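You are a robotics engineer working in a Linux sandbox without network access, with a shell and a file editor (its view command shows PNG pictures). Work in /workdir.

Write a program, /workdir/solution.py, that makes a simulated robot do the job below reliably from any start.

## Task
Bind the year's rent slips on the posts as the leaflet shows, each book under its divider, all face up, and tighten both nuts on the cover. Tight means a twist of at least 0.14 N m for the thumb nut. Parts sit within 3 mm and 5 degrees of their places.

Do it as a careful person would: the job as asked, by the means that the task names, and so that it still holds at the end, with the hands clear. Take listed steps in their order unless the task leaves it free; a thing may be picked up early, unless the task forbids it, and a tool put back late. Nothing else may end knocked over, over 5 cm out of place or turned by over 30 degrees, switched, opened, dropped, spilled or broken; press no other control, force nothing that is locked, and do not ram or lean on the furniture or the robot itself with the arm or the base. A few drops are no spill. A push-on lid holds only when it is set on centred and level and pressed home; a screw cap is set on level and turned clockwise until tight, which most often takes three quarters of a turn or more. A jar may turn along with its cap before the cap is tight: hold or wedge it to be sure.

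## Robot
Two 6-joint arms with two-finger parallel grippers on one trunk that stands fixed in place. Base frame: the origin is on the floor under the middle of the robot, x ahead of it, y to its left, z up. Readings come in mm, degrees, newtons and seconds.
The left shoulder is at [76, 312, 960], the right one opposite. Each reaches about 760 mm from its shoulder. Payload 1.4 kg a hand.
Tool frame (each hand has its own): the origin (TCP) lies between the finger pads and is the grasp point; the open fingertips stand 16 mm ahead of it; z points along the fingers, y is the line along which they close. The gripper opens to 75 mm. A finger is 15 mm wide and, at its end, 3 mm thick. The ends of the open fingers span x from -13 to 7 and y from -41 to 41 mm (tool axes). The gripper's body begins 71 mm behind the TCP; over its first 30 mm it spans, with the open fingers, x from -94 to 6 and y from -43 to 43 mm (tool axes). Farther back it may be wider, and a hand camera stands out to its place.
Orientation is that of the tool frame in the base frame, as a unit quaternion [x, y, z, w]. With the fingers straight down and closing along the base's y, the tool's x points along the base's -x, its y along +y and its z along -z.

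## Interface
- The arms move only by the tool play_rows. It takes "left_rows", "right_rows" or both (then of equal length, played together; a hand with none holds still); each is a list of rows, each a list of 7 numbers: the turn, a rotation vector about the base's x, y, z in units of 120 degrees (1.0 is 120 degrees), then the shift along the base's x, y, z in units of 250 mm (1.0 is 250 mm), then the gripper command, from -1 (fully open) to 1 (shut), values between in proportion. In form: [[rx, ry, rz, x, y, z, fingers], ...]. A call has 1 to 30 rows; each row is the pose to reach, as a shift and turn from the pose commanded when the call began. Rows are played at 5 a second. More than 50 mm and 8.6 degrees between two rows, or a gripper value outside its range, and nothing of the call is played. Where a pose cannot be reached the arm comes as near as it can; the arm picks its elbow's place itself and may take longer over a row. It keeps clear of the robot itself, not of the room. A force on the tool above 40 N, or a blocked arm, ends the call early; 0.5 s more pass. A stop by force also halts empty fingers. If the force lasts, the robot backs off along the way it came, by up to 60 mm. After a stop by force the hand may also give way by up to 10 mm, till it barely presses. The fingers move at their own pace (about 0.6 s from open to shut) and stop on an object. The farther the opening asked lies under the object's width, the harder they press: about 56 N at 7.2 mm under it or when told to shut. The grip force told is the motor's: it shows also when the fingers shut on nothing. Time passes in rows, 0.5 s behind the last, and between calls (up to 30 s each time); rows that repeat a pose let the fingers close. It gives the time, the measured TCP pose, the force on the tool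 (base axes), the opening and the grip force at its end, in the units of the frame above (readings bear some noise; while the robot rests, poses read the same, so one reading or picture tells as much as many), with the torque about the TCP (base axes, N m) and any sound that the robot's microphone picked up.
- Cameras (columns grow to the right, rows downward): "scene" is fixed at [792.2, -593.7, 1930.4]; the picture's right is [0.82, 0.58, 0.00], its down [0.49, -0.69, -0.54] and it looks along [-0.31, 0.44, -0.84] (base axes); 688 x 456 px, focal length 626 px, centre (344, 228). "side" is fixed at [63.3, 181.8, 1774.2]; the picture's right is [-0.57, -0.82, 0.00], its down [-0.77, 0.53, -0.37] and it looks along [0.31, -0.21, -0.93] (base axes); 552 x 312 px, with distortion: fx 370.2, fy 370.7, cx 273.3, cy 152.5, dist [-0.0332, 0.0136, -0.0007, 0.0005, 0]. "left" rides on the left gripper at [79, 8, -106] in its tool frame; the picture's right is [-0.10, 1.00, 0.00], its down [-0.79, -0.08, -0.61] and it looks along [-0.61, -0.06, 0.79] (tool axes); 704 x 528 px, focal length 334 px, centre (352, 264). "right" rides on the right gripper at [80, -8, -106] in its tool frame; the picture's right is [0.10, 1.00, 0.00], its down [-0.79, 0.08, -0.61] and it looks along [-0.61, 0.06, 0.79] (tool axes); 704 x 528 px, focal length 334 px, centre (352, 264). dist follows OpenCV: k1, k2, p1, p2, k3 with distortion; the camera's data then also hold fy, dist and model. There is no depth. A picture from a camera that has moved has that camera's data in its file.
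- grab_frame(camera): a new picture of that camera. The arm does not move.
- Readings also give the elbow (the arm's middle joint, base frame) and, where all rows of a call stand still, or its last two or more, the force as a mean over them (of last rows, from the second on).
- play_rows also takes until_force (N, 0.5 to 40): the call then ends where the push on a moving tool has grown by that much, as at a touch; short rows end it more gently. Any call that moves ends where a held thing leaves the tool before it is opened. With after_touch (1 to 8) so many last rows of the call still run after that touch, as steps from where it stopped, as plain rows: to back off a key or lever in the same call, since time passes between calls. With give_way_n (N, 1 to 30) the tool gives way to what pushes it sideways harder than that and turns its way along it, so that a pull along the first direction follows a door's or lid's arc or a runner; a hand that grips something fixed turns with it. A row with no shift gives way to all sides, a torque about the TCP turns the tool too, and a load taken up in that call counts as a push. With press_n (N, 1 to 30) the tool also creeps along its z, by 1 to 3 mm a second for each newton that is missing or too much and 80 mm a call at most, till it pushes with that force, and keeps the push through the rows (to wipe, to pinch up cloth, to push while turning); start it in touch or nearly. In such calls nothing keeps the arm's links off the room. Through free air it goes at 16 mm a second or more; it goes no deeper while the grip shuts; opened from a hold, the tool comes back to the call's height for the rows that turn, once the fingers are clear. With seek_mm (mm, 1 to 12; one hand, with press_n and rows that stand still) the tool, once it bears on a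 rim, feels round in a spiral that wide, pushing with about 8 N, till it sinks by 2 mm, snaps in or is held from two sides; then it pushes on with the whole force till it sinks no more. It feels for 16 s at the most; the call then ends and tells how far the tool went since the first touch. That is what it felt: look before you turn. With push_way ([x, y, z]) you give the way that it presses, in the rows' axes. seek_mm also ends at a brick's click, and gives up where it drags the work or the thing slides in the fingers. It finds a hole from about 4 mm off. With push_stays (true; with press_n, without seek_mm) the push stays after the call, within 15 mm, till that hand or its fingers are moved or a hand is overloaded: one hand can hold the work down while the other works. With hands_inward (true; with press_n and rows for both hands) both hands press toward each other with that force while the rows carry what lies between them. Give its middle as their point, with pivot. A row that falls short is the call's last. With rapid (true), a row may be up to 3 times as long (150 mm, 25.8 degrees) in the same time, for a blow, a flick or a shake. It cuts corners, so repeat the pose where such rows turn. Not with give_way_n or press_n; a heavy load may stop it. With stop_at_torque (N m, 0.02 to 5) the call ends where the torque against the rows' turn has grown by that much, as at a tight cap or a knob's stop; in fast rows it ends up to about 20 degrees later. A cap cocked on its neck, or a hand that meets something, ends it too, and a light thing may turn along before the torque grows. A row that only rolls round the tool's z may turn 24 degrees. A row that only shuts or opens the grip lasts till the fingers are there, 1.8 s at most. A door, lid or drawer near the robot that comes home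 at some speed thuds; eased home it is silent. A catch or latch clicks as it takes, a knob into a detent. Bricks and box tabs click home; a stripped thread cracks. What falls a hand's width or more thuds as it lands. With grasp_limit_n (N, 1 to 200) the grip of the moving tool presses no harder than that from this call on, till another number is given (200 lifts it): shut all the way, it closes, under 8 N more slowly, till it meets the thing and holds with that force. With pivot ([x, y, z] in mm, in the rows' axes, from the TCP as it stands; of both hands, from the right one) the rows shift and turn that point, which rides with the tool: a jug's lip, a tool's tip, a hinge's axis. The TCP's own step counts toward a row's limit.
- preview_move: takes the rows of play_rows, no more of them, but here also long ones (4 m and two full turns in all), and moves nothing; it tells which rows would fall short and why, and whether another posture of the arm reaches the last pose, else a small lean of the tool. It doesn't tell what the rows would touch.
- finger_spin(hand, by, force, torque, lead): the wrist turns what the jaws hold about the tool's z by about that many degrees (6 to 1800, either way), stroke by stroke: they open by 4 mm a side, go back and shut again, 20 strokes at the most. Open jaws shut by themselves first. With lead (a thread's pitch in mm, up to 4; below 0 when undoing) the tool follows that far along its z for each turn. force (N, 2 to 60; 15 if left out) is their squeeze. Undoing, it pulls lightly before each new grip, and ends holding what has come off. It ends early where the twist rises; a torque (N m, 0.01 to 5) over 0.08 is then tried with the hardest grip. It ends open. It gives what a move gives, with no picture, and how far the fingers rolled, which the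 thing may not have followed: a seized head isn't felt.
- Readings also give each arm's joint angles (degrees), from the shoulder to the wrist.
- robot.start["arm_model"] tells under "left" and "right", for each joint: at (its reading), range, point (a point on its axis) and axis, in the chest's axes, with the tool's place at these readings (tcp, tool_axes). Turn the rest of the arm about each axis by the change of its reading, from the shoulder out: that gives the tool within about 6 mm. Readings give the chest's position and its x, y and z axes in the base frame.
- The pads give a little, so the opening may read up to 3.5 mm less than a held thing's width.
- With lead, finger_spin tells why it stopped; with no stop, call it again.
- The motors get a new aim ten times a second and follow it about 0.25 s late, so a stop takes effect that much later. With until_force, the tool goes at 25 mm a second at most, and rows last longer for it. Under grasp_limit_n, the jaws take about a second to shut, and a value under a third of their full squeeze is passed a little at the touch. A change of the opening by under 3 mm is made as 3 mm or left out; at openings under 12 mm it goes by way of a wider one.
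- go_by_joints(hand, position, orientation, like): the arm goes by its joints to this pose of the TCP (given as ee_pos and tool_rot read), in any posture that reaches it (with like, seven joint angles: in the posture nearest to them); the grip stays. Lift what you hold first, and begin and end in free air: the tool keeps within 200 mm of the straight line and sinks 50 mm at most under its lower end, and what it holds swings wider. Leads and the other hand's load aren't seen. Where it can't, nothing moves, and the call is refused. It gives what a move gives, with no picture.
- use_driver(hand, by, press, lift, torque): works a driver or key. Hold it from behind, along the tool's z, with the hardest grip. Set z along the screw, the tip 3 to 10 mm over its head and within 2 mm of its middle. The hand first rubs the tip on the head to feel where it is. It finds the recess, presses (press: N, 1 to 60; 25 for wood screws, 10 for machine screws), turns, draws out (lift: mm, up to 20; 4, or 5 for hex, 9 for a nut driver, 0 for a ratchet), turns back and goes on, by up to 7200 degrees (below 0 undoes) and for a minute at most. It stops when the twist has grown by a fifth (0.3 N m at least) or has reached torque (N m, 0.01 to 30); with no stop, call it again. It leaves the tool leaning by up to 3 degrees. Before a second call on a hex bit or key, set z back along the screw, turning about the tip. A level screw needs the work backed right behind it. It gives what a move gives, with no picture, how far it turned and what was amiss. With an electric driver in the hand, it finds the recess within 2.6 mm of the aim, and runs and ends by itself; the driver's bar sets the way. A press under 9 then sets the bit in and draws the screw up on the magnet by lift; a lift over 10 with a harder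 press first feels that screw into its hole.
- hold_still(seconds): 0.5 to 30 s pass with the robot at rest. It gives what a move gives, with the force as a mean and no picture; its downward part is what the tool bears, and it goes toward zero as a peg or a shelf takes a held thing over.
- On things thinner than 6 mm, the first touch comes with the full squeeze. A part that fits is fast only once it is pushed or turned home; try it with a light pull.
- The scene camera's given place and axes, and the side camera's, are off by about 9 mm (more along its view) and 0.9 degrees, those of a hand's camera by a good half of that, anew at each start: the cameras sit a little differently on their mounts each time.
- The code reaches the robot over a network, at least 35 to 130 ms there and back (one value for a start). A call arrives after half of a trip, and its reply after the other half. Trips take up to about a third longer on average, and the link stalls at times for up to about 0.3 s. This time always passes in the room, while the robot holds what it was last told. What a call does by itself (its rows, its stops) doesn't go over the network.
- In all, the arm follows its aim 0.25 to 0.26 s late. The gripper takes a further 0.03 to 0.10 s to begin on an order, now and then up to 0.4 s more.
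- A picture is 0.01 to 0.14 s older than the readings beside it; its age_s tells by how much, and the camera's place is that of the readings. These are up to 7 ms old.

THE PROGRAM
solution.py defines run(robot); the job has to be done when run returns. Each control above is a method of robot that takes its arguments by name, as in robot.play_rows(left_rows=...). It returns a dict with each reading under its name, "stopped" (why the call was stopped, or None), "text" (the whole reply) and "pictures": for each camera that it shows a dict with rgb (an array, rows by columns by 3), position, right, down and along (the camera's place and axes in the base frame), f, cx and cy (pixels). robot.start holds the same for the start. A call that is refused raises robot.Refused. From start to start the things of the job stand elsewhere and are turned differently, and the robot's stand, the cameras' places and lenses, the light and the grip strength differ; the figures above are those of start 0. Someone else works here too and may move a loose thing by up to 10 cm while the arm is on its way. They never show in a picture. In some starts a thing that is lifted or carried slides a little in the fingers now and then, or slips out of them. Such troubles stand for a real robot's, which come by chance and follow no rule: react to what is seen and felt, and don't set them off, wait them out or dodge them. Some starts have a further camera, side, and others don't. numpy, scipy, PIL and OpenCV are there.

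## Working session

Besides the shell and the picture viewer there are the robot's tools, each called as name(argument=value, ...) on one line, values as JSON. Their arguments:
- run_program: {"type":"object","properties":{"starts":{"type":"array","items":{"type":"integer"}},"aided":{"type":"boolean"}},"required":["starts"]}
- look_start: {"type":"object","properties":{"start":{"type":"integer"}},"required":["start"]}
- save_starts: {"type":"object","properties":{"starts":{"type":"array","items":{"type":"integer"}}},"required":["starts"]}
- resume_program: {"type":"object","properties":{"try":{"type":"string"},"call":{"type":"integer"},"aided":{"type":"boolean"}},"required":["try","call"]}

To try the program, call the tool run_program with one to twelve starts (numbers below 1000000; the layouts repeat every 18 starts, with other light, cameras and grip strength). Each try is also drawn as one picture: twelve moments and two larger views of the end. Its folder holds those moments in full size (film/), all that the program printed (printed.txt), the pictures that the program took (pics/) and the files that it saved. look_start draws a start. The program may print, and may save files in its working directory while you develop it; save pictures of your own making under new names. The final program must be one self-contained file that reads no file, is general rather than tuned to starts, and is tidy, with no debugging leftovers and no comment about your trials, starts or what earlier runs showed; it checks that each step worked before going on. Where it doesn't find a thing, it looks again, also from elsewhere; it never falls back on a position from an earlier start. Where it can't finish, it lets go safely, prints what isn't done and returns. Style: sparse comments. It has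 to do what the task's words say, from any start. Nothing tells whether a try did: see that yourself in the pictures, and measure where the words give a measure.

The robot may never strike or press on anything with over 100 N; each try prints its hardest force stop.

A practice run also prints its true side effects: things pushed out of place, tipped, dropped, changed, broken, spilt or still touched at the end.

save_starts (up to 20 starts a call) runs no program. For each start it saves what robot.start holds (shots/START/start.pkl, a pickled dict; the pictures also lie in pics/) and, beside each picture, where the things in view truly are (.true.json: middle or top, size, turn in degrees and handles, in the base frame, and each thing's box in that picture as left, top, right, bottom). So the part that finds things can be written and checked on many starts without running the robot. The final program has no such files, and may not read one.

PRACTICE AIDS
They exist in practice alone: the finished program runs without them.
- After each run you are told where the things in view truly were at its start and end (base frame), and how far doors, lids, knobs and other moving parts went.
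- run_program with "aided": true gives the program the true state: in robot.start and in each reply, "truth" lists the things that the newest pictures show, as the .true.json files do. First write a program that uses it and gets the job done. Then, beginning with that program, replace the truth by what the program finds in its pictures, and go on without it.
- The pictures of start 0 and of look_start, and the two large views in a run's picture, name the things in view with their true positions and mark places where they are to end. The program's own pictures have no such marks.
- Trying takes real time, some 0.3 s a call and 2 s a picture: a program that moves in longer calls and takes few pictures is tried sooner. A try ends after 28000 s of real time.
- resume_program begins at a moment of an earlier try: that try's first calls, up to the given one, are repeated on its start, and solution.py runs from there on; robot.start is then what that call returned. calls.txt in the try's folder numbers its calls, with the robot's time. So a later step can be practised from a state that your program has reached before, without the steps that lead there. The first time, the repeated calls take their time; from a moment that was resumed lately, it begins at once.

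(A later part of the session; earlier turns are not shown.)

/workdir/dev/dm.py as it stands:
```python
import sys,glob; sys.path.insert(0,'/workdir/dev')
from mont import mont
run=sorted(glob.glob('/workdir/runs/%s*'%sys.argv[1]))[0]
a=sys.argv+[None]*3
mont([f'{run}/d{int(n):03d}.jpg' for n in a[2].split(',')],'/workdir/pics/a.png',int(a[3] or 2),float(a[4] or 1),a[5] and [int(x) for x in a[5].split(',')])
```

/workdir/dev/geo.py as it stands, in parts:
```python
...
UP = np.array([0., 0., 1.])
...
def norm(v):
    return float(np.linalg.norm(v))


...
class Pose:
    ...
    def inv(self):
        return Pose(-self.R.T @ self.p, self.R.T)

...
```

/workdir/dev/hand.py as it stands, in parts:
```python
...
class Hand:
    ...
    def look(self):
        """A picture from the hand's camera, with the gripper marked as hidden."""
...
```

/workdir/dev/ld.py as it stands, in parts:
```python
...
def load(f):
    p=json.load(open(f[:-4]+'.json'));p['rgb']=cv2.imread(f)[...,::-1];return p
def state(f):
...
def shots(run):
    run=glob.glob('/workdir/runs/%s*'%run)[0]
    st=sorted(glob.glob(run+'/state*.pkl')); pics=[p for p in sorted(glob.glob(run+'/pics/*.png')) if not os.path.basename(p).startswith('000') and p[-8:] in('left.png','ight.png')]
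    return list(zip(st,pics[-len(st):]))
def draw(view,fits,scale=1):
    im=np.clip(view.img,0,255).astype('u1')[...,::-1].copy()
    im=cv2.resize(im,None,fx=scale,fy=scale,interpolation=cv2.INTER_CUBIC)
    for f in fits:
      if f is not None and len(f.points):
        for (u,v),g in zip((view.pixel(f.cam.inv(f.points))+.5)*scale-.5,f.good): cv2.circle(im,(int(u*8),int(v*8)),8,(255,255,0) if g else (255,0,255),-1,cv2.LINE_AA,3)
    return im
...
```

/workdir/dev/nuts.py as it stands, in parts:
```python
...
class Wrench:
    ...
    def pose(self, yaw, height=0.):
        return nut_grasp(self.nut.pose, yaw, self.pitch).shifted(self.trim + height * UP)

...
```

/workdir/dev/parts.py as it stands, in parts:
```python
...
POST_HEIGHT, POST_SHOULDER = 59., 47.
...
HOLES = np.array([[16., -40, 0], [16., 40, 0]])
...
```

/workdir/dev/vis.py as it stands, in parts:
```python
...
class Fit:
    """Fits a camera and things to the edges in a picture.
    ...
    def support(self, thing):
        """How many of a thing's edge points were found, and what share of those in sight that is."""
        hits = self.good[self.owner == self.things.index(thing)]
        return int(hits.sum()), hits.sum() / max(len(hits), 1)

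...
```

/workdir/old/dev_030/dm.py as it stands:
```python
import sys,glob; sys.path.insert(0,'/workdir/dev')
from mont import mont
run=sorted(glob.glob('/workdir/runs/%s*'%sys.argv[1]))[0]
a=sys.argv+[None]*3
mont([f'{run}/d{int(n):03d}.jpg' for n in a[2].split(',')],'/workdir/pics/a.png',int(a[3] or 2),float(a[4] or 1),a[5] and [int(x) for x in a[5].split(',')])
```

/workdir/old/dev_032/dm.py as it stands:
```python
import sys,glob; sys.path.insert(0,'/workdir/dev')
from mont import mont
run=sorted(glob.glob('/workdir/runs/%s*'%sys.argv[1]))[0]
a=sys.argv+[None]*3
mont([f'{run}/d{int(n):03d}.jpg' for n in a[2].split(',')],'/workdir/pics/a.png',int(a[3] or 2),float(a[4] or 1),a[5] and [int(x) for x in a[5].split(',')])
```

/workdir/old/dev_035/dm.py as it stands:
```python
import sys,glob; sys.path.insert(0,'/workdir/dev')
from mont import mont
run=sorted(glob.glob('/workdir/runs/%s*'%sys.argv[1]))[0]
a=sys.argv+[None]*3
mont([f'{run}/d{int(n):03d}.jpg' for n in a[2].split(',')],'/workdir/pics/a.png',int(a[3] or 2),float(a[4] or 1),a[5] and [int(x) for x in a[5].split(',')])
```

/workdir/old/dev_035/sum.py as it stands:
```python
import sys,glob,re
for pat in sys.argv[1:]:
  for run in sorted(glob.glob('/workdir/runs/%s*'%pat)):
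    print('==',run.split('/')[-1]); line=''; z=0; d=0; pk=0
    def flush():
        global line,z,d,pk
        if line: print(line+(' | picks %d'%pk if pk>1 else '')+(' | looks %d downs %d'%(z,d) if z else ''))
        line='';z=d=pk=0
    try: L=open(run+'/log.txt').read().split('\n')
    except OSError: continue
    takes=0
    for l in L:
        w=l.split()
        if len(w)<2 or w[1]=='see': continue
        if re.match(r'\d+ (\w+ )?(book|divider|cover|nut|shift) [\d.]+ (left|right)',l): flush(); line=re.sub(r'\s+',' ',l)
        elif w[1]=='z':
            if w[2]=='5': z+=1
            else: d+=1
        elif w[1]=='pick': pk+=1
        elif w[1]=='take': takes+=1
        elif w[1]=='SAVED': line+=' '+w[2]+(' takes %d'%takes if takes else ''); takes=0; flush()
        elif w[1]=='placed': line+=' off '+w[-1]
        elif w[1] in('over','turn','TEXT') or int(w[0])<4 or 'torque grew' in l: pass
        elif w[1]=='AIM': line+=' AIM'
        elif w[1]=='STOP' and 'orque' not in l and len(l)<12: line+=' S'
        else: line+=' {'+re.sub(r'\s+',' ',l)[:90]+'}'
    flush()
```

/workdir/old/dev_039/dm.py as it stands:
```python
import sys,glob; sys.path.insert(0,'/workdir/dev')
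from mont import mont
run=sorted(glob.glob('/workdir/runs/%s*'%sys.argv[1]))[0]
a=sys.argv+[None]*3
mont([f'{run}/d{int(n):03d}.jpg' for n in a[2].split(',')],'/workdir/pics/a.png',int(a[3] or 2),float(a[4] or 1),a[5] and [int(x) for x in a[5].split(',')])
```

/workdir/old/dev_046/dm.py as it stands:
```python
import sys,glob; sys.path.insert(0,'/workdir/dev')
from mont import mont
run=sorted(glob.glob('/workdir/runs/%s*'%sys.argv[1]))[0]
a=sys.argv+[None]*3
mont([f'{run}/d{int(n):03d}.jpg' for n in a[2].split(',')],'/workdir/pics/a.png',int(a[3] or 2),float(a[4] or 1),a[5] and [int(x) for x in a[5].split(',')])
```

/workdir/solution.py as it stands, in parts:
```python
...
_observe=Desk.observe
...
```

run_program(starts=[55,71,54,57,63,64])

```text
start 55: the program ran to its end; ended at 1047 s after 671 calls; force stops 0; side effects: none; picture: runs/047_start55/film.png
truly, at the start (base frame, mm): yellow slip book middle [637.0, 275.0, 757.0], turned -88.0 degrees; yellow divider middle [421.0, -200.0, 754.0], turned -91.0 degrees; green slip book middle [421.0, 119.0, 757.0], turned -92.0 degrees; green divider middle [637.0, -200.0, 754.0], turned -88.0 degrees; blue slip book middle [421.0, -39.0, 757.0], turned -89.0 degrees; blue divider middle [529.0, 270.0, 754.0], turned -92.0 degrees; red slip book middle [529.0, -195.0, 757.0], turned -91.0 degrees; red divider middle [421.0, 270.0, 754.0], turned -89.0 degrees; binder cover middle [641.0, 110.0, 755.0], turned -90.0 degrees; thumb nut middle [593.0, -102.0, 751.0], turned -32.0 degrees; thumb nut middle [508.0, -100.0, 751.0], turned -92.0 degrees; post binder middle [537.0, 40.0, 777.0], turned -90.0 degrees; binder work board middle [529.0, 40.0, 741.0], turned -90.0 degrees
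truly, at the end (base frame, mm): yellow slip book middle [538.0, 39.0, 755.0], turned -90.0 degrees; yellow divider middle [537.0, 35.0, 760.0], turned -90.0 degrees; green slip book middle [537.0, 39.0, 766.0], turned -91.0 degrees; green divider middle [537.0, 34.0, 771.0], turned -90.0 degrees; blue slip book middle [537.0, 40.0, 777.0], turned -91.0 degrees; blue divider middle [537.0, 35.0, 782.0], turned -90.0 degrees; red slip book middle [537.0, 40.0, 788.0], turned -91.0 degrees; red divider middle [537.0, 35.0, 793.0], turned -90.0 degrees; binder cover middle [537.0, 40.0, 797.0], turned -91.0 degrees; thumb nut middle [553.0, -1.0, 806.0], turned -66.0 degrees; thumb nut middle [553.0, 79.0, 806.0], turned -108.0 degrees

start 71: the program ran to its end; ended at 819 s after 501 calls; force stops 0; side effects: none; picture: runs/047_start71/film.png
truly, at the start (base frame, mm): yellow slip book middle [537.0, 275.0, 757.0], turned -88.0 degrees; yellow divider middle [321.0, -200.0, 754.0], turned -91.0 degrees; green slip book middle [321.0, 119.0, 757.0], turned -92.0 degrees; green divider middle [537.0, -200.0, 754.0], turned -88.0 degrees; blue slip book middle [321.0, -39.0, 757.0], turned -89.0 degrees; blue divider middle [429.0, 270.0, 754.0], turned -92.0 degrees; red slip book middle [429.0, -195.0, 757.0], turned -91.0 degrees; red divider middle [321.0, 270.0, 754.0], turned -89.0 degrees; binder cover middle [541.0, 110.0, 755.0], turned -90.0 degrees; thumb nut middle [259.0, -97.0, 740.0], turned -154.0 degrees; thumb nut middle [541.0, -97.0, 751.0], turned -56.0 degrees; post binder middle [437.0, 40.0, 777.0], turned -90.0 degrees; binder work board middle [429.0, 40.0, 741.0], turned -90.0 degrees; rent binder leaflet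 middle [739.0, 123.0, 863.0], turned -84.0 degrees
truly, at the end (base frame, mm): yellow slip book middle [436.0, 40.0, 755.0], turned -90.0 degrees; yellow divider middle [437.0, 35.0, 760.0], turned -90.0 degrees; green slip book middle [437.0, 40.0, 766.0], turned -90.0 degrees; green divider middle [437.0, 35.0, 771.0], turned -91.0 degrees; blue slip book middle [437.0, 39.0, 777.0], turned -90.0 degrees; blue divider middle [438.0, 35.0, 782.0], turned -90.0 degrees; red slip book middle [437.0, 40.0, 788.0], turned -91.0 degrees; red divider middle [437.0, 35.0, 793.0], turned -91.0 degrees; binder cover middle [437.0, 40.0, 797.0], turned -91.0 degrees; thumb nut middle [453.0, 80.0, 806.0], turned 1.0 degrees; thumb nut middle [453.0, 0.0, 806.0], turned -85.0 degrees

start 54: the program ran to its end; ended at 909 s after 546 calls; force stops 0; side effects: none; picture: runs/047_start54/film.png
truly, at the start (base frame, mm): yellow slip book middle [537.0, 275.0, 757.0], turned -88.0 degrees; yellow divider middle [321.0, -200.0, 754.0], turned -91.0 degrees; green slip book middle [321.0, 119.0, 757.0], turned -92.0 degrees; green divider middle [537.0, -200.0, 754.0], turned -88.0 degrees; blue slip book middle [321.0, -39.0, 757.0], turned -89.0 degrees; blue divider middle [429.0, 270.0, 754.0], turned -92.0 degrees; red slip book middle [429.0, -195.0, 757.0], turned -91.0 degrees; red divider middle [321.0, 270.0, 754.0], turned -89.0 degrees; binder cover middle [541.0, 110.0, 755.0], turned -90.0 degrees; thumb nut middle [571.0, -93.0, 751.0], turned -5.0 degrees; thumb nut middle [391.0, -60.0, 751.0], turned 53.0 degrees; post binder middle [437.0, 40.0, 777.0], turned -90.0 degrees; binder work board middle [429.0, 40.0, 741.0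], turned -90.0 degrees; rent binder leaflet middle [725.0, -51.0, 863.0], turned -86.0 degrees
truly, at the end (base frame, mm): yellow slip book middle [437.0, 40.0, 755.0], turned -90.0 degrees; yellow divider middle [437.0, 35.0, 760.0], turned -90.0 degrees; green slip book middle [437.0, 40.0, 766.0], turned -90.0 degrees; green divider middle [437.0, 35.0, 771.0], turned -90.0 degrees; blue slip book middle [437.0, 40.0, 777.0], turned -90.0 degrees; blue divider middle [437.0, 35.0, 782.0], turned -90.0 degrees; red slip book middle [438.0, 40.0, 788.0], turned -90.0 degrees; red divider middle [438.0, 36.0, 793.0], turned -90.0 degrees; binder cover middle [437.0, 40.0, 797.0], turned -90.0 degrees; thumb nut middle [453.0, 80.0, 806.0], turned -33.0 degrees; thumb nut middle [453.0, 0.0, 806.0], turned 14.0 degrees
Trying again: the nut moved under the fingers.

start 57: the program ran to its end; ended at 930 s after 571 calls; force stops 0; side effects: none; picture: runs/047_start57/film.png
truly, at the start (base frame, mm): yellow slip book middle [587.0, 125.0, 757.0], turned -88.0 degrees; yellow divider middle [371.0, -350.0, 754.0], turned -91.0 degrees; green slip book middle [371.0, -31.0, 757.0], turned -92.0 degrees; green divider middle [587.0, -350.0, 754.0], turned -88.0 degrees; blue slip book middle [371.0, -189.0, 757.0], turned -89.0 degrees; blue divider middle [479.0, 120.0, 754.0], turned -92.0 degrees; red slip book middle [479.0, -345.0, 757.0], turned -91.0 degrees; red divider middle [371.0, 120.0, 754.0], turned -89.0 degrees; binder cover middle [591.0, -40.0, 755.0], turned -90.0 degrees; thumb nut middle [597.0, -194.0, 751.0], turned -115.0 degrees; thumb nut middle [555.0, -229.0, 751.0], turned -77.0 degrees; post binder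 middle [487.0, -110.0, 777.0], turned -90.0 degrees; binder work board middle [479.0, -110.0, 741.0], turned -90.0 degrees
truly, at the end (base frame, mm): yellow slip book middle [487.0, -110.0, 755.0], turned -91.0 degrees; yellow divider middle [486.0, -115.0, 760.0], turned -90.0 degrees; green slip book middle [486.0, -110.0, 766.0], turned -91.0 degrees; green divider middle [487.0, -115.0, 771.0], turned -90.0 degrees; blue slip book middle [487.0, -110.0, 777.0], turned -90.0 degrees; blue divider middle [487.0, -115.0, 782.0], turned -91.0 degrees; red slip book middle [487.0, -109.0, 788.0], turned -91.0 degrees; red divider middle [487.0, -115.0, 793.0], turned -91.0 degrees; binder cover middle [487.0, -110.0, 797.0], turned -91.0 degrees; thumb nut middle [503.0, -70.0, 806.0], turned -136.0 degrees; thumb nut middle [503.0, -150.0, 806.0], turned -107.0 degrees
Trying again: the fingers did not get round the cover.
Trying again: the fingers did not get round the cover.

start 63: the program ran to its end; ended at 798 s after 481 calls; force stops 0; side effects: none; picture: runs/047_start63/film.png
truly, at the start (base frame, mm): yellow slip book middle [537.0, 75.0, 757.0], turned -88.0 degrees; yellow divider middle [321.0, -400.0, 754.0], turned -91.0 degrees; green slip book middle [321.0, -81.0, 757.0], turned -92.0 degrees; green divider middle [537.0, -400.0, 754.0], turned -88.0 degrees; blue slip book middle [321.0, -239.0, 757.0], turned -89.0 degrees; blue divider middle [429.0, 70.0, 754.0], turned -92.0 degrees; red slip book middle [429.0, -395.0, 757.0], turned -91.0 degrees; red divider middle [321.0, 70.0, 754.0], turned -89.0 degrees; binder cover middle [541.0, -90.0, 755.0], turned -90.0 degrees; thumb nut middle [409.0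, -263.0, 751.0], turned -2.0 degrees; thumb nut middle [557.0, -183.0, 751.0], turned 118.0 degrees; post binder middle [437.0, -160.0, 777.0], turned -90.0 degrees; binder work board middle [429.0, -160.0, 741.0], turned -90.0 degrees
truly, at the end (base frame, mm): yellow slip book middle [437.0, -160.0, 755.0], turned -91.0 degrees; yellow divider middle [437.0, -165.0, 760.0], turned -91.0 degrees; green slip book middle [436.0, -160.0, 766.0], turned -90.0 degrees; green divider middle [437.0, -165.0, 771.0], turned -91.0 degrees; blue slip book middle [437.0, -160.0, 777.0], turned -91.0 degrees; blue divider middle [437.0, -166.0, 782.0], turned -90.0 degrees; red slip book middle [437.0, -160.0, 788.0], turned -90.0 degrees; red divider middle [437.0, -165.0, 793.0], turned -90.0 degrees; binder cover middle [437.0, -160.0, 797.0], turned -91.0 degrees; thumb nut middle [453.0, -200.0, 806.0], turned -74.0 degrees; thumb nut middle [453.0, -120.0, 806.0], turned 107.0 degrees; post binder middle [437.0, -160.0, 777.0], turned -90.0 degrees; binder work board middle [429.0, -160.0, 741.0], turned -90.0 degrees

start 64: the program ran to its end; ended at 911 s after 550 calls; force stops 0; side effects: none; picture: runs/047_start64/film.png
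truly, at the start (base frame, mm): yellow slip book middle [587.0, 225.0, 757.0], turned -88.0 degrees; yellow divider middle [371.0, -250.0, 754.0], turned -91.0 degrees; green slip book middle [371.0, 69.0, 757.0], turned -92.0 degrees; green divider middle [587.0, -250.0, 754.0], turned -88.0 degrees; blue slip book middle [371.0, -89.0, 757.0], turned -89.0 degrees; blue divider middle [479.0, 220.0, 754.0], turned -92.0 degrees; red slip book middle [479.0, -245.0, 757.0], turned -91.0 degrees; red divider middle [371.0, 220.0, 754.0], turned -89.0 degrees; binder cover middle [591.0, 60.0, 755.0], turned -90.0 degrees; thumb nut middle [496.0, -141.0, 751.0], turned -160.0 degrees; thumb nut middle [589.0, -100.0, 751.0], turned 28.0 degrees
truly, at the end (base frame, mm): yellow slip book middle [487.0, -10.0, 755.0], turned -90.0 degrees; yellow divider middle [487.0, -16.0, 760.0], turned -90.0 degrees; green slip book middle [487.0, -10.0, 766.0], turned -90.0 degrees; green divider middle [487.0, -15.0, 771.0], turned -90.0 degrees; blue slip book middle [487.0, -11.0, 777.0], turned -90.0 degrees; blue divider middle [487.0, -15.0, 782.0], turned -90.0 degrees; red slip book middle [488.0, -10.0, 788.0], turned -90.0 degrees; red divider middle [487.0, -15.0, 793.0], turned -91.0 degrees; binder cover middle [487.0, -10.0, 797.0], turned -91.0 degrees; thumb nut middle [503.0, 30.0, 806.0], turned 168.0 degrees; thumb nut middle [503.0, -50.0, 806.0], turned -41.0 degrees
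```

```bash
cd /workdir; cat dev/sum2.py; for r in 55 71 54 57 63 64; do echo == $r; python3 dev/sum2.py 047_start$r | cut -c1-220 | head -40; done
```

```text
import subprocess,sys,re
out=subprocess.run(['python3','/workdir/dev/sum.py']+sys.argv[1:],capture_output=True,text=True).stdout
for l in out.split('\n'):
    m=re.search(r'looks (\d+) downs (\d+)',l); t=re.search(r'takes (\d+)',l)
    odd=l.startswith('==') or '~~~' in l or 'MISHAP' in l or 'press' in l or 'picks' in l or 'locate' in l or 'shift' in l or 'SOUND' in l or 'STOP' in l or (m and int(m[1])>4) or (t and (int(t[1])>20 or 3<int(t[1])<10)) or (' None' in l and 't=' not in l)
    if odd: print(re.sub(r'~{4,}',lambda m:' ~%d'%len(m[0]),l)[:330])
== 55
== 047_start55
124 green divider 33.67 left [ 0. 5.2 7.4][ 116.4 -116.4 20.5] None ~4 high [ 0.3  0.3] t=219 | looks 2 downs 4
181 blue divider 32.59 left [ 0. 5.2 7.4][ 116.4 -116.4 20.5] None ~6 high [ 0.3 -0. ] t=302 | looks 4 downs 4
324 nut 46.19 right [-5.8 -0.2 6.4][ -2.2 145. 0.7]~~~ {346 wrench right -35 73.08 -16.92} t=724 takes 25 | looks 1 downs 2
 {626 wrench left -35 15.62 -86.38} t=1015 takes 4
== 71
== 047_start71
10 yellow book 16.90 left [-0. 4.3 4.6][119.3 119.3 -15.7] None high [ 1.3  1.7] t=61 | looks 5 downs 2
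41 yellow divider 24.84 left [-0. 19.6 8.2][116.4 116.4 -20.5] None AIM high [ 0.6  1.1] t=102 | looks 5 downs 2
117 blue book 18.09 left [-0. 4.3 4.6][119.3 119.3 -15.7] None ~9 high [ 0.2  0.4] t=215 | looks 3 downs 4
345 shift 71.80 left [272.2 -91.3 751.1][176.7 8.8 -28. ] [ 396.3 199.5 745. ] 19.48 AIM {368 inspect nut 68.01428 [-66.9 155.9 7.4][ 0. -2. 2.5] 1.96} | picks 2
== 54
== 047_start54
95 green divider 24.20 right [-0. -5.6 8.2][-116.4 116.4 20.5] None ~7 high [ 0.5  0.6] t=189 | looks 2 downs 4
163 blue divider 15.64 left [ 0. 3.8 7.2][ 119.3 -119.3 15.7] None {166 locate blue divider 0.96 [ 423. 271. 756.]} {168 inspect blue divider 129.8 [ -7.3 235.5 5.5][-0.1 0.6 -2.1] 0.62}
168 blue divider 15.59 left [-0. 4.3 8.1][119.3 119.3 -15.7] None ~9 high [ 0.3  0.1] t=294 | looks 3 downs 4
205 red book 22.70 right [-0. -5.6 4.7][-116.4 116.4 20.5] None ~8 high [ 0.3  0.2] t=348 | looks 3 downs 5
244 red divider 18.01 left [ 0. 3.8 7.2][ 119.3 -119.3 15.7] None~ high [-0.1 -0. ] t=394 | looks 5 downs 3
300 nut 18.08 left [ 4.6 2.3 6.7][165.8 39.3 -36.7] {323 wrench left -15 63.69 -140.31} t=622 takes 13 | picks 3 | looks 2 downs 1
399 nut 24.59 right [-4.4 -2.7 6.7][-42. 149.9 9.3] {405 MISHAP the nut moved under the fingers} {407 locate nut 0.72 [ 522. 205. 757.]} {412 locate nut 0.65 [ 471. -113. 757.]} {414 inspect nut 70.0 [ 36.7 -147. 7.1][-0
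== 57
== 047_start57
53 yellow divider 11.77 right [-0. 1.6 7.3][124.7 124.7 -5.4] None ~9 high [ 0.4  0.8] t=132 | looks 2 downs 4
183 blue divider 18.83 right [-0. -3. 7.8][-122. 122. 10.7] None ~9 high [ 0.4  0.1] t=315 | looks 2 downs 4
218 red book 12.54 right [-0. 1.6 3.8][124.7 124.7 -5.4] None ~6 high [ 0.2  0.4] t=358 | looks 2 downs 4
273 cover 63.44 right [ -0.9 -19.1 5.9][-126.9 -106.5 -22.4] [ 356.4 -178.4 758. ] {282 MISHAP the fingers did not get round the cover} | picks 2
283 cover 72.50 right [ -0.9 -19.1 5.9][-126.9 -106.5 -22.4] [ 356.4 -178.4 758. ] {291 MISHAP the fingers did not get round the cover} | picks 2
309 cover 11.81 right [-0. 1.6 5.8][124.7 124.7 -5.4] None~ high [ 3.2  3.1] {337 press 5.69 right [488.5 -98.4 820. ][125.1 124.4 -5.5]}~ high [-0.6 -0.6] t=491 | looks 4 downs 3
== 63
== 047_start63
214 cover 14.64 right [ 0. -1.1 4.9][-124.7 -124.7 -5.4] None high [ 1.9 -1.1] {235 press 2.80 right [ 464.3 -154.2 817.2][125.2 124.3 -5.5]} ~8 high [-0.4 -0.6] t=346 | looks 2 downs 2
342 nut 12.34 right [-4. 1.6 6.6][ 31.7 162.2 -4.2] ~9 {377 wrench right -15 132.16 -77.84} t=758 takes 12 | looks 3 downs 3
== 64
== 047_start64
131 blue divider 45.58 left [-0. 19.6 8.2][116.4 116.4 -20.5] None {135 locate blue divider 0.98 [ 447. 214. 756.]} {137 inspect blue divider 129.8 [ -7.8 236. 5.3][-0.1 -0.1 -2. ] 0.10}
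153 blue divider 22.03 right [ 0. -2.5 6.9][-122. -122. -10.7] None~~~ high [ 0.5  0.3] t=256 | looks 1 downs 5
 {504 wrench right -15 132.07 -77.93} AIM t=880 takes 6
```

```bash
cd /workdir; awk '$1>=162 && $1<=170' runs/047_start54/log.txt | cut -c1-200; echo; awk '$1>=396 && $1<=416' runs/047_start54/log.txt | cut -c1-200; echo; awk '$1>=273 && $1<=312' runs/047_start57/log.txt | cut -c1-200; echo;  awk '$1>=130 && $1<=140' runs/047_start64/log.txt | cut -c1-200
```

```text
163   see n=830 sh=0.97 err=[-0.4  0.4 -0.3  0.2 -0.1  0.1] 
163 placed blue book (204 0.99) [-0.8  1.   0.4][ 0.1 -0.2 -0.1] [ 0.4  0.6]
163 SAVED t=233
163 blue divider 15.64 left [ 0.   3.8  7.2][ 119.3 -119.3   15.7] None
165   see n=243 sh=0.66 err=[ 5.8 -2.6  0.7 -0.7  1.4 -0.2] 
165 over blue divider (33 0.28) [ 0.  0.  0.]
166   see n=208 sh=0.65 err=[ 5.9 -2.6  0.6 -0.7  1.4 -0.2] 
166 locate blue divider 0.96 [ 423.  271.  756.]
168   see n=264 sh=0.77 err=[ 2.8  0.4  2.4 -0.9  0.1  0.2] 
168 inspect blue divider 129.8 [ -7.3 235.5   5.5][-0.1  0.6 -2.1] 0.62
168 blue divider 15.59 left [-0.   4.3  8.1][119.3 119.3 -15.7] None
170   see n=828 sh=0.85 err=[ 1.1  0.2  1.8 -0.5  0.   0.1] 
170 over blue divider (109 0.96) [-0.2  0.8 -0.3]

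397 AIM [ 0.3  0.1  2.1 -0.4  0.6  1.3]
399   see n=135 sh=0.92 err=[-15.   -0.8  -5.1   0.1   1.4  -0.2] 
399 inspect nut 70.0 [ 135.8 -133.     4.8][-0.3  1.7 -0.3] 1.77
399 nut 24.59 right [-4.4 -2.7  6.7][-42.  149.9   9.3]
401   see n=313 sh=0.72 err=[-3.4  4.  -2.1  0.   0.1  0.2] 
401 over nut (70 1.00) [ 2.2  0.1  0. ]
403   see n=212 sh=0.70 err=[-5.9  2.4 -0.7 -0.1  0.6  0.2] 
403 over nut (0 0.00) [ 2.2  0.1  0. ]
405   see n=115 sh=0.59 err=[-5.6  1.5 -0.2 -0.   0.5  0.2] 
405 MISHAP the nut moved under the fingers
407   see n=272 sh=0.75 err=[-4.8  6.9 -6.9  0.2  0.3  0.3] 
407 locate nut 0.72 [ 522.  205.  757.]
410   see n=187 sh=0.83 err=[-0.7  0.2  1.  -0.4 -0.4  0.1] 
412 locate nut 0.65 [ 471. -113.  757.]
414   see n=317 sh=0.85 err=[-2.8 -0.3  0.7  0.   0.4 -0.1] 
414 inspect nut 70.0 [  36.7 -147.     7.1][-0.6 -1.  -1.1] 1.12
414 nut 23.26 right [ 1.7  4.9  6.7][132.5  94.8 -29.4]
416   see n=554 sh=0.92 err=[ 1.1 -0.6  1.3  0.2  0.   0.1] 
416 over nut (70 1.00) [-0.4  0.3  0. ]

273   see n=600 sh=0.99 err=[-0.2 -0.7 -0.5 -0.3 -0.  -0.1] 
273 placed red divider (112 1.00) [ 0.2 -0.3 -0.2][-0.1  0.1 -0. ] [-0.2 -0.3]
273 SAVED t=391
273 cover 63.44 right [ -0.9 -19.1   5.9][-126.9 -106.5  -22.4] [ 356.4 -178.4  758. ]
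276   see n=482 sh=0.91 err=[-0.2 -1.2 -1.  -0.1  0.4 -0. ] 
276 over cover (178 0.99) [-0.1 -0.   0. ]
278   see n=296 sh=0.91 err=[ 0.6  0.5  0.7 -0.3  0.1  0.1] 
278 over cover (175 0.97) [-0.1  0.1  0. ]
280   see n=278 sh=0.92 err=[-0.2  0.6  0.5 -0.3 -0.   0.2] 
280 pick cover [-0.5 -0.7] 13.04 False (175 0.97)
282   see n=280 sh=0.93 err=[ 0.6 -0.1  0.7 -0.3  0.2  0.1] 
282 pick cover [-0.1 -0.2] 14.00 False (173 0.96)
282 MISHAP the fingers did not get round the cover
283 cover 72.50 right [ -0.9 -19.1   5.9][-126.9 -106.5  -22.4] [ 356.4 -178.4  758. ]
285   see n=483 sh=0.90 err=[ 0.5 -2.3 -0.7 -0.2  0.2 -0.1] 
285 over cover (178 0.99) [-0.  -0.2  0. ]
287   see n=307 sh=0.89 err=[ 1.6 -2.1 -0.5 -0.3  0.6 -0. ] 
287 over cover (174 0.97) [ 0.4  0.1  0. ]
289   see n=275 sh=0.91 err=[ 0.8 -1.8  0.  -0.2  0.1 -0. ] 
289 pick cover [-0.9 -0.6] 12.57 False (174 0.97)
291   see n=277 sh=0.92 err=[ 1.4 -2.3  0.7 -0.3 -0.1 -0.1] 
291 pick cover [-0.5 -1. ] 13.01 False (174 0.97)
291 MISHAP the fingers did not get round the cover
292 cover 72.61 right [ -2.5 -15.1   9.2][ 124.4  125.2   15.3] [ 356.4 -178.4  758. ]
293 AIM [ 0.2 -0.  -1.8  0.8  0.1 -0.5]
295   see n=578 sh=0.93 err=[ 0.2 -1.2 -0.9 -0.2  0.1 -0. ] 
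295 over cover (177 0.98) [-0.2 -0.   0. ]
297   see n=392 sh=0.88 err=[ 0.7 -2.3 -0.5 -0.2  0.  -0.1] 
297 over cover (170 0.94) [-0.2 -0.1  0. ]
299   see n=275 sh=0.83 err=[ 0.6 -2.4 -0.2 -0.2 -0.  -0.1] 
299 pick cover [-0.4 -2.7] -0.32 True (155 0.86)
302   see n=228 sh=0.86 err=[ 0.3 -2.1 -2.1 -0.1  0.3 -0.1] held 0.94 [ 14.7   0.5  10.1][-124.3 -125.9  -14.5]
304   see n=246 sh=0.85 err=[-0.3  1.4  1.5 -0.   0.2  0.1] held 0.93 [ 14.7   0.5  10. ][-124.2 -125.8  -14.6]
306   see n=227 sh=0.85 err=[-0.3  1.  -0.2  0.1 -0.4  0.1] held 0.89 [ 14.7   0.5  10. ][-124.3 -125.9  -14.8]
309 cover 11.81 right [-0.   1.6  5.8][124.7 124.7  -5.4] None
311   see n=533 sh=0.97 err=[-0.1 -0.1  0.4  0.2 -0.1 -0.2] 
311 over cover (176 0.98) [ 1.3 -1.1  0.4]

131   see n=668 sh=0.96 err=[ 0.  -1.1 -0.1  0.  -0.1 -0. ] 
131 placed blue book (207 0.99) [-0.8 -0.2  0.6][ 0.2 -0.2 -0.1] [ 0.5  0.8]
131 SAVED t=183
131 blue divider 45.58 left [-0.  19.6  8.2][116.4 116.4 -20.5] None
134   see n=741 sh=0.75 err=[ 0.  -1.   2.7 -0.4 -0.2  0. ] 
134 over blue divider (23 0.19) [ 0.  0.  0.]
135   see n=722 sh=0.77 err=[ 0.  -0.8  2.  -0.3 -0.2  0. ] 
135 locate blue divider 0.98 [ 447.  214.  756.]
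137   see n=323 sh=0.73 err=[-0.2 -1.2  0.6 -0.4  0.2 -0. ] 
137 inspect blue divider 129.8 [ -7.8 236.    5.3][-0.1 -0.1 -2. ] 0.10
137 blue divider 66.56 left [ -0.  -11.    7.8][122.  122.  -10.7] [ 343.2 -101.8  756. ]
139   see n=771 sh=0.90 err=[-0.4 -2.1  1.5 -0.2 -0.1 -0.2] 
139 over blue divider (101 1.00) [-0.1  0.3 -0. ]
```

```bash
cd /workdir; python3 dev/dm.py 047_start54 165,401,403,405 2 1; cp pics/a.png pics/b.png; python3 dev/dm.py 047_start57 278,280,289,299 2 1
```

```text
(no output)
```

View /workdir/pics/b.png

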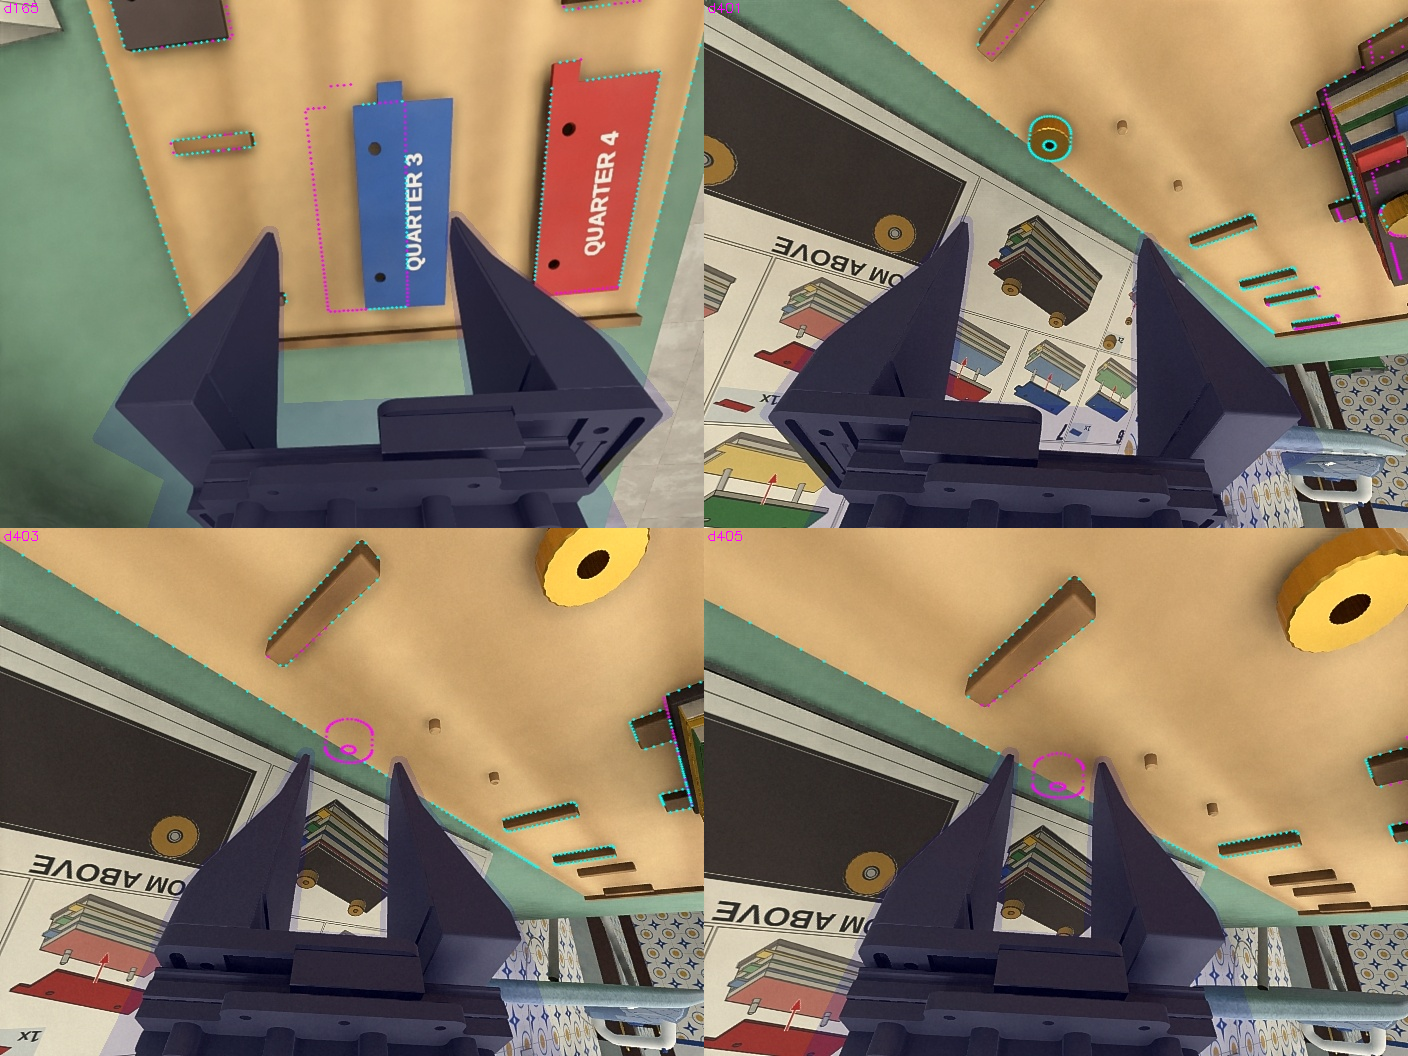

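View /workdir/pics/a.png

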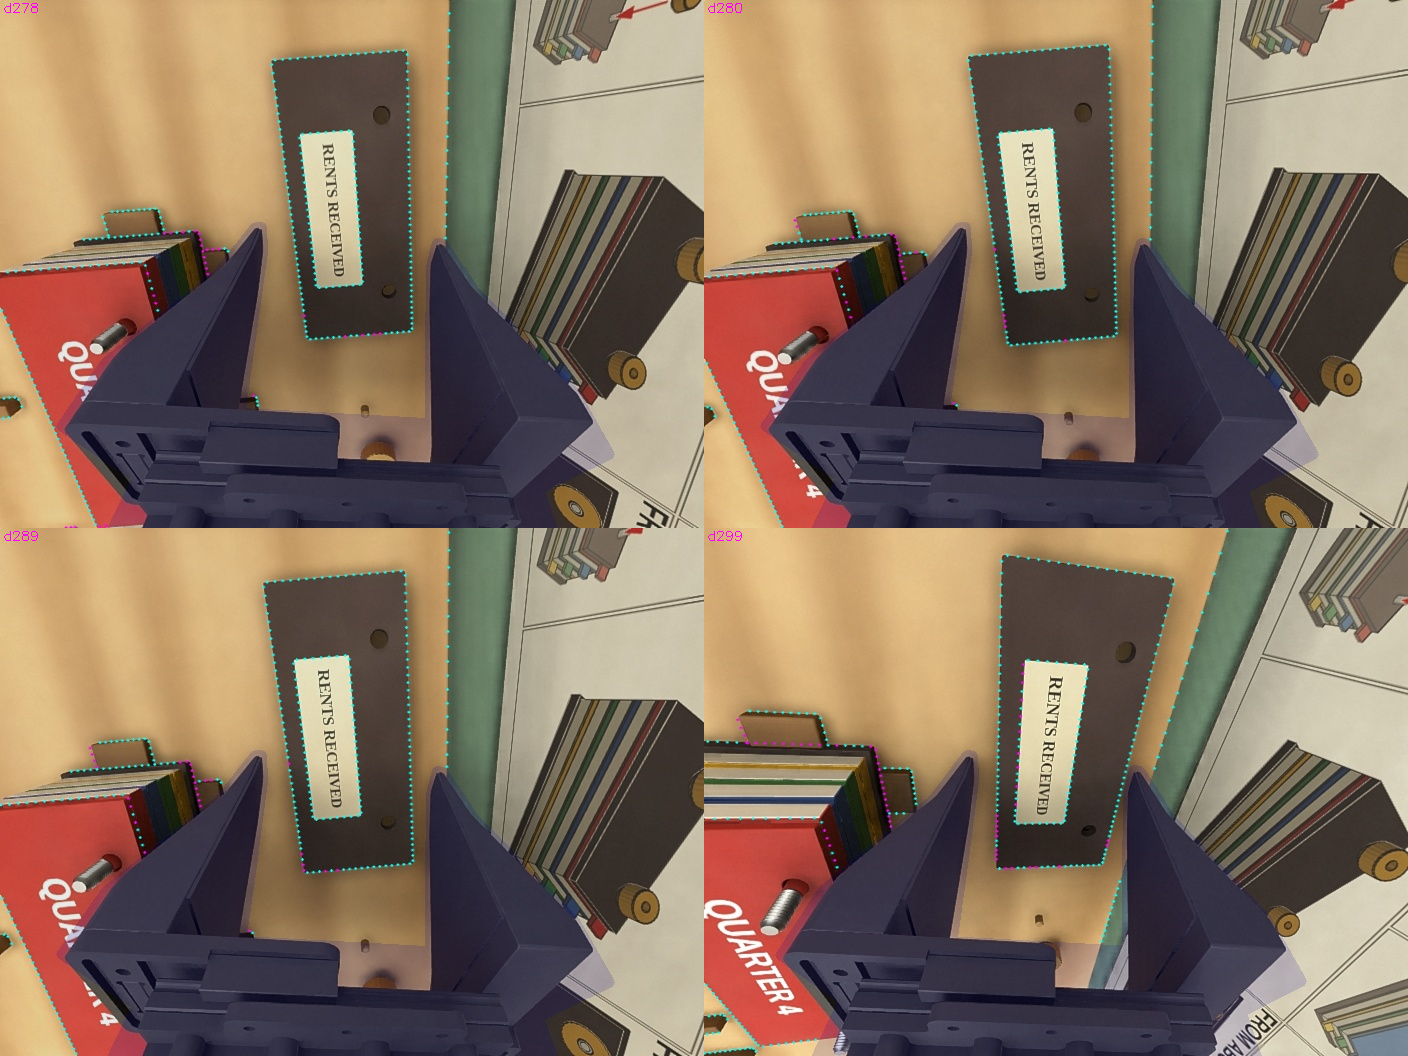

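```bash
cd /workdir/dev; cat > t50.py <<'E'
from ld import *
for n in (278,280,282,289,291,299):
    d=state('/workdir/runs/047_start57/state%03d.pkl'%n); h=d.working
    print(n,h.gap,h.pose.inv(d.binder.pose(HOLES+POST_HEIGHT*UP)).ravel(),'stack corner',h.pose.inv(d.binder.pose([27,-63,44])),h.reply['right_wrist_force'],h.reply['right_torque'], h.q)
E
python3 t50.py; grep -n "" ../runs/047_start57/calls.txt | sed -n 278,284p | cut -c1-400; head -30 ../runs/047_start54/log.txt | cut -c1-150; head -30 ../runs/047_start64/log.txt | grep -i "blue div"
```

```text
278 75.1 [-89.32 -69.3  -60.32 -15.06 -82.91 -33.85] stack corner [-113.9   -54.45  -53.23] [-11.7, -1.9, 1.7] [-0.04, -0.03, -0.06] [  15.28   70.71   44.44   54.94   69.79  114.3 ]
280 75.1 [-87.13 -69.56 -66.36 -13.06 -83.65 -39.62] stack corner [-111.68  -54.65  -59.3 ] [0.4, 0.2, 7.6] [-0.86, 0.59, 0.15] [  15.15   71.2    44.85   53.73   69.6   114.64]
282 75.1 [-87.1  -70.73 -66.02 -13.25 -84.48 -38.51] stack corner [-111.75  -55.84  -59.28] [-2.1, -0.3, 5.5] [-0.53, 0.43, 0.05] [  15.1    71.28   44.74   53.69   69.06  114.32]
289 74.9 [-87.01 -69.82 -66.33 -12.92 -84.07 -39.74] stack corner [-111.5   -54.83  -59.25] [7.7, 0.6, 8.6] [-1.03, 0.75, 0.2] [  15.43   71.26   44.66   53.91   69.75  114.78]
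291 75.1 [-87.16 -69.54 -66.41 -13.06 -83.52 -39.71] stack corner [-111.74  -54.67  -59.34] [-8.5, -3.0, 6.1] [-0.62, 0.51, 0.07] [  15.52   71.06   45.16   53.57   69.62  114.63]
299 68.9 [-89.34 -76.21 -62.58  -9.62 -75.92 -55.89] stack corner [-113.66  -67.63  -48.1 ] [-3.6, -3.0, 3.1] [-0.1, 0.17, 0.0] [  20.23   71.65   41.73   55.68   85.93  107.38]
278:278 403.0 s grab_frame
279:279 404.9 s play_rows
280:280 405.0 s grab_frame
281:281 408.0 s play_rows
282:282 408.1 s grab_frame
283:283 410.4 s play_rows
284:284 415.1 s play_rows
3 binder 0.81 [ 429.   34.  751.]
3 yellow book 1.00 [ 525.  268.  761.]
3 yellow divider 1.07 [ 315. -197.  756.]
3 green book 0.97 [ 312.  112.  761.]
3 green divider 0.95 [ 531. -194.  756.]
3 blue book 0.97 [312. -44. 761.]
3 blue divider 0.95 [ 420.  265.  756.]
3 red book 1.03 [ 423. -197.  761.]
3 red divider 0.96 [ 315.  265.  756.]
3 cover 1.03 [ 531.  106.  758.]
3 overview binder (282 0.95)
3 overview yellow book (113 0.54)
3 overview yellow divider (119 1.00)
3 overview green book (68 0.32)
3 overview green divider (118 1.00)
3 overview blue book (97 0.46)
3 overview blue divider (112 0.95)
3 overview red book (129 0.61)
3 overview red divider (116 0.97)
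3 overview cover (178 0.99)
3 nut 0.88 [384. -65. 757.]
3 nut 0.86 [564. -98. 757.]
5   see n=981 sh=0.93 err=[ 0.  -0.2 -0.9 -0.   0.1 -0. ] 
6   see n=960 sh=0.91 err=[ 0.  -0.   0.1 -0.   0.  -0. ] 
6 confirm (191 0.91)
9   see n=1076 sh=0.93 err=[-0.   0.  -0.4  0.  -0.1 -0.1] 
10   see n=1074 sh=0.93 err=[-0.1 -0.  -0.1  0.  -0.1  0. ] 
10 confirm (264 0.89)
10 yellow book 16.87 left [ 0.   2.5  3.4][ 122.  -122.    10.7] None
13   see n=303 sh=0.83 err=[ 0.1 -0.9  0.3 -0.3 -0.3 -0.2] 
3 blue divider 0.93 [ 450.  208.  756.]
3 overview blue divider (114 0.97)
```

```bash
cd /workdir/dev; cat > t51.py <<'E'
from ld import *
for run in sys.argv[1:]:
  last=None
  for s in sorted(glob.glob('/workdir/runs/%s/state*.pkl'%run)):
    d=state(s); n=int(s[-7:-4])
    if len(d.stack)==9: break
    now={(i,t.name):(t.pose.p.copy(),t.give) for i,t in enumerate(d.plates+d.nuts+d.rests) if t.pose is not None and t not in d.stack and t is not d.working.load}
    for k in now:
        if last and k in last and norm(now[k][0]-last[k][0])>5: print(run,n,k,now[k][0]-last[k][0],'give %.1f -> %.1f'%(last[k][1],now[k][1]))
    last=now
E
python3 t51.py 047_start54 047_start64 047_start55 047_start71 047_start57 047_start63 046_start23 046_start50 046_start62
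```

```text
047_start54 20 (11, 'rest') [-0.33  5.12  0.  ] give 4.0 -> 1.0
047_start54 254 (18, 'rest') [ 4.54 -2.68  0.  ] give 4.0 -> 1.0
047_start71 213 (18, 'rest') [ 1.39 -5.73  0.  ] give 4.0 -> 1.0
047_start63 12 (3, 'green divider') [-0.38 -8.24  0.  ] give 8.0 -> 2.7
046_start23 12 (3, 'green divider') [-0.37 -8.54  0.  ] give 8.0 -> 3.6
046_start23 102 (3, 'green divider') [-0.11  5.4   0.  ] give 1.1 -> 0.6
046_start62 41 (1, 'yellow divider') [ 0.7   6.14  0.  ] give 1.3 -> 0.8
```

```bash
cd /workdir/dev; cat > t52.py <<'E'
from ld import *
S.log=lambda *a:None
ims=[]
for run,n in (('047_start54',165),('047_start64',134)):
    sh=dict((int(s[-7:-4]),(s,p)) for s,p in shots(run)); s,p=sh[n]; d=state(s); h=d.working
    class R:
        def grab_frame(self,camera): return {'pictures':{camera:load(p)}}
    h.robot=R(); t=d.plates[5]; print(d.binder.pose.inv(t.pose.p),t.give,t.pose.yaw-d.binder.pose.yaw)
    v=h.look()
    for reaches in ((14,7,3,2),(7,3,2),(3,2)):
        f=Fit(v,h.camera,[t],t.ways*max(t.give,6),reaches=reaches); print(reaches,f.support(t),d.binder.pose.inv(f.poses[t].p))
    f=Fit(v,h.camera,d.marks,reaches=(2,)); ims.append(draw(v,[f]))
    f=S._observe(d,h,[t]); ims.append(draw(v,[f])); print(f.support(t))
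cv2.imwrite('/workdir/pics/a.png',np.vstack([np.hstack(ims[:2]),np.hstack(ims[2:])]))
E
python3 t52.py
```

```text
[  17.37  228.27    5.  ] 1.4763467953001947 -0.41654390630752614
(14, 7, 3, 2) (32, np.float64(0.2711864406779661)) [  20.36  233.87    5.  ]
(7, 3, 2) (33, np.float64(0.2796610169491525)) [  20.36  233.87    5.  ]
(3, 2) (3, np.float64(0.025423728813559324)) [  17.2   228.27    5.  ]
(32, np.float64(0.2711864406779661))
[  18.19  227.95    5.  ] 1.104560591175253 -1.4044842709318992
(14, 7, 3, 2) (23, np.float64(0.19491525423728814)) [  17.15  225.16    5.  ]
(7, 3, 2) (23, np.float64(0.19491525423728814)) [  17.14  225.16    5.  ]
(3, 2) (23, np.float64(0.19491525423728814)) [  17.14  225.08    5.  ]
(23, np.float64(0.19491525423728814))
```

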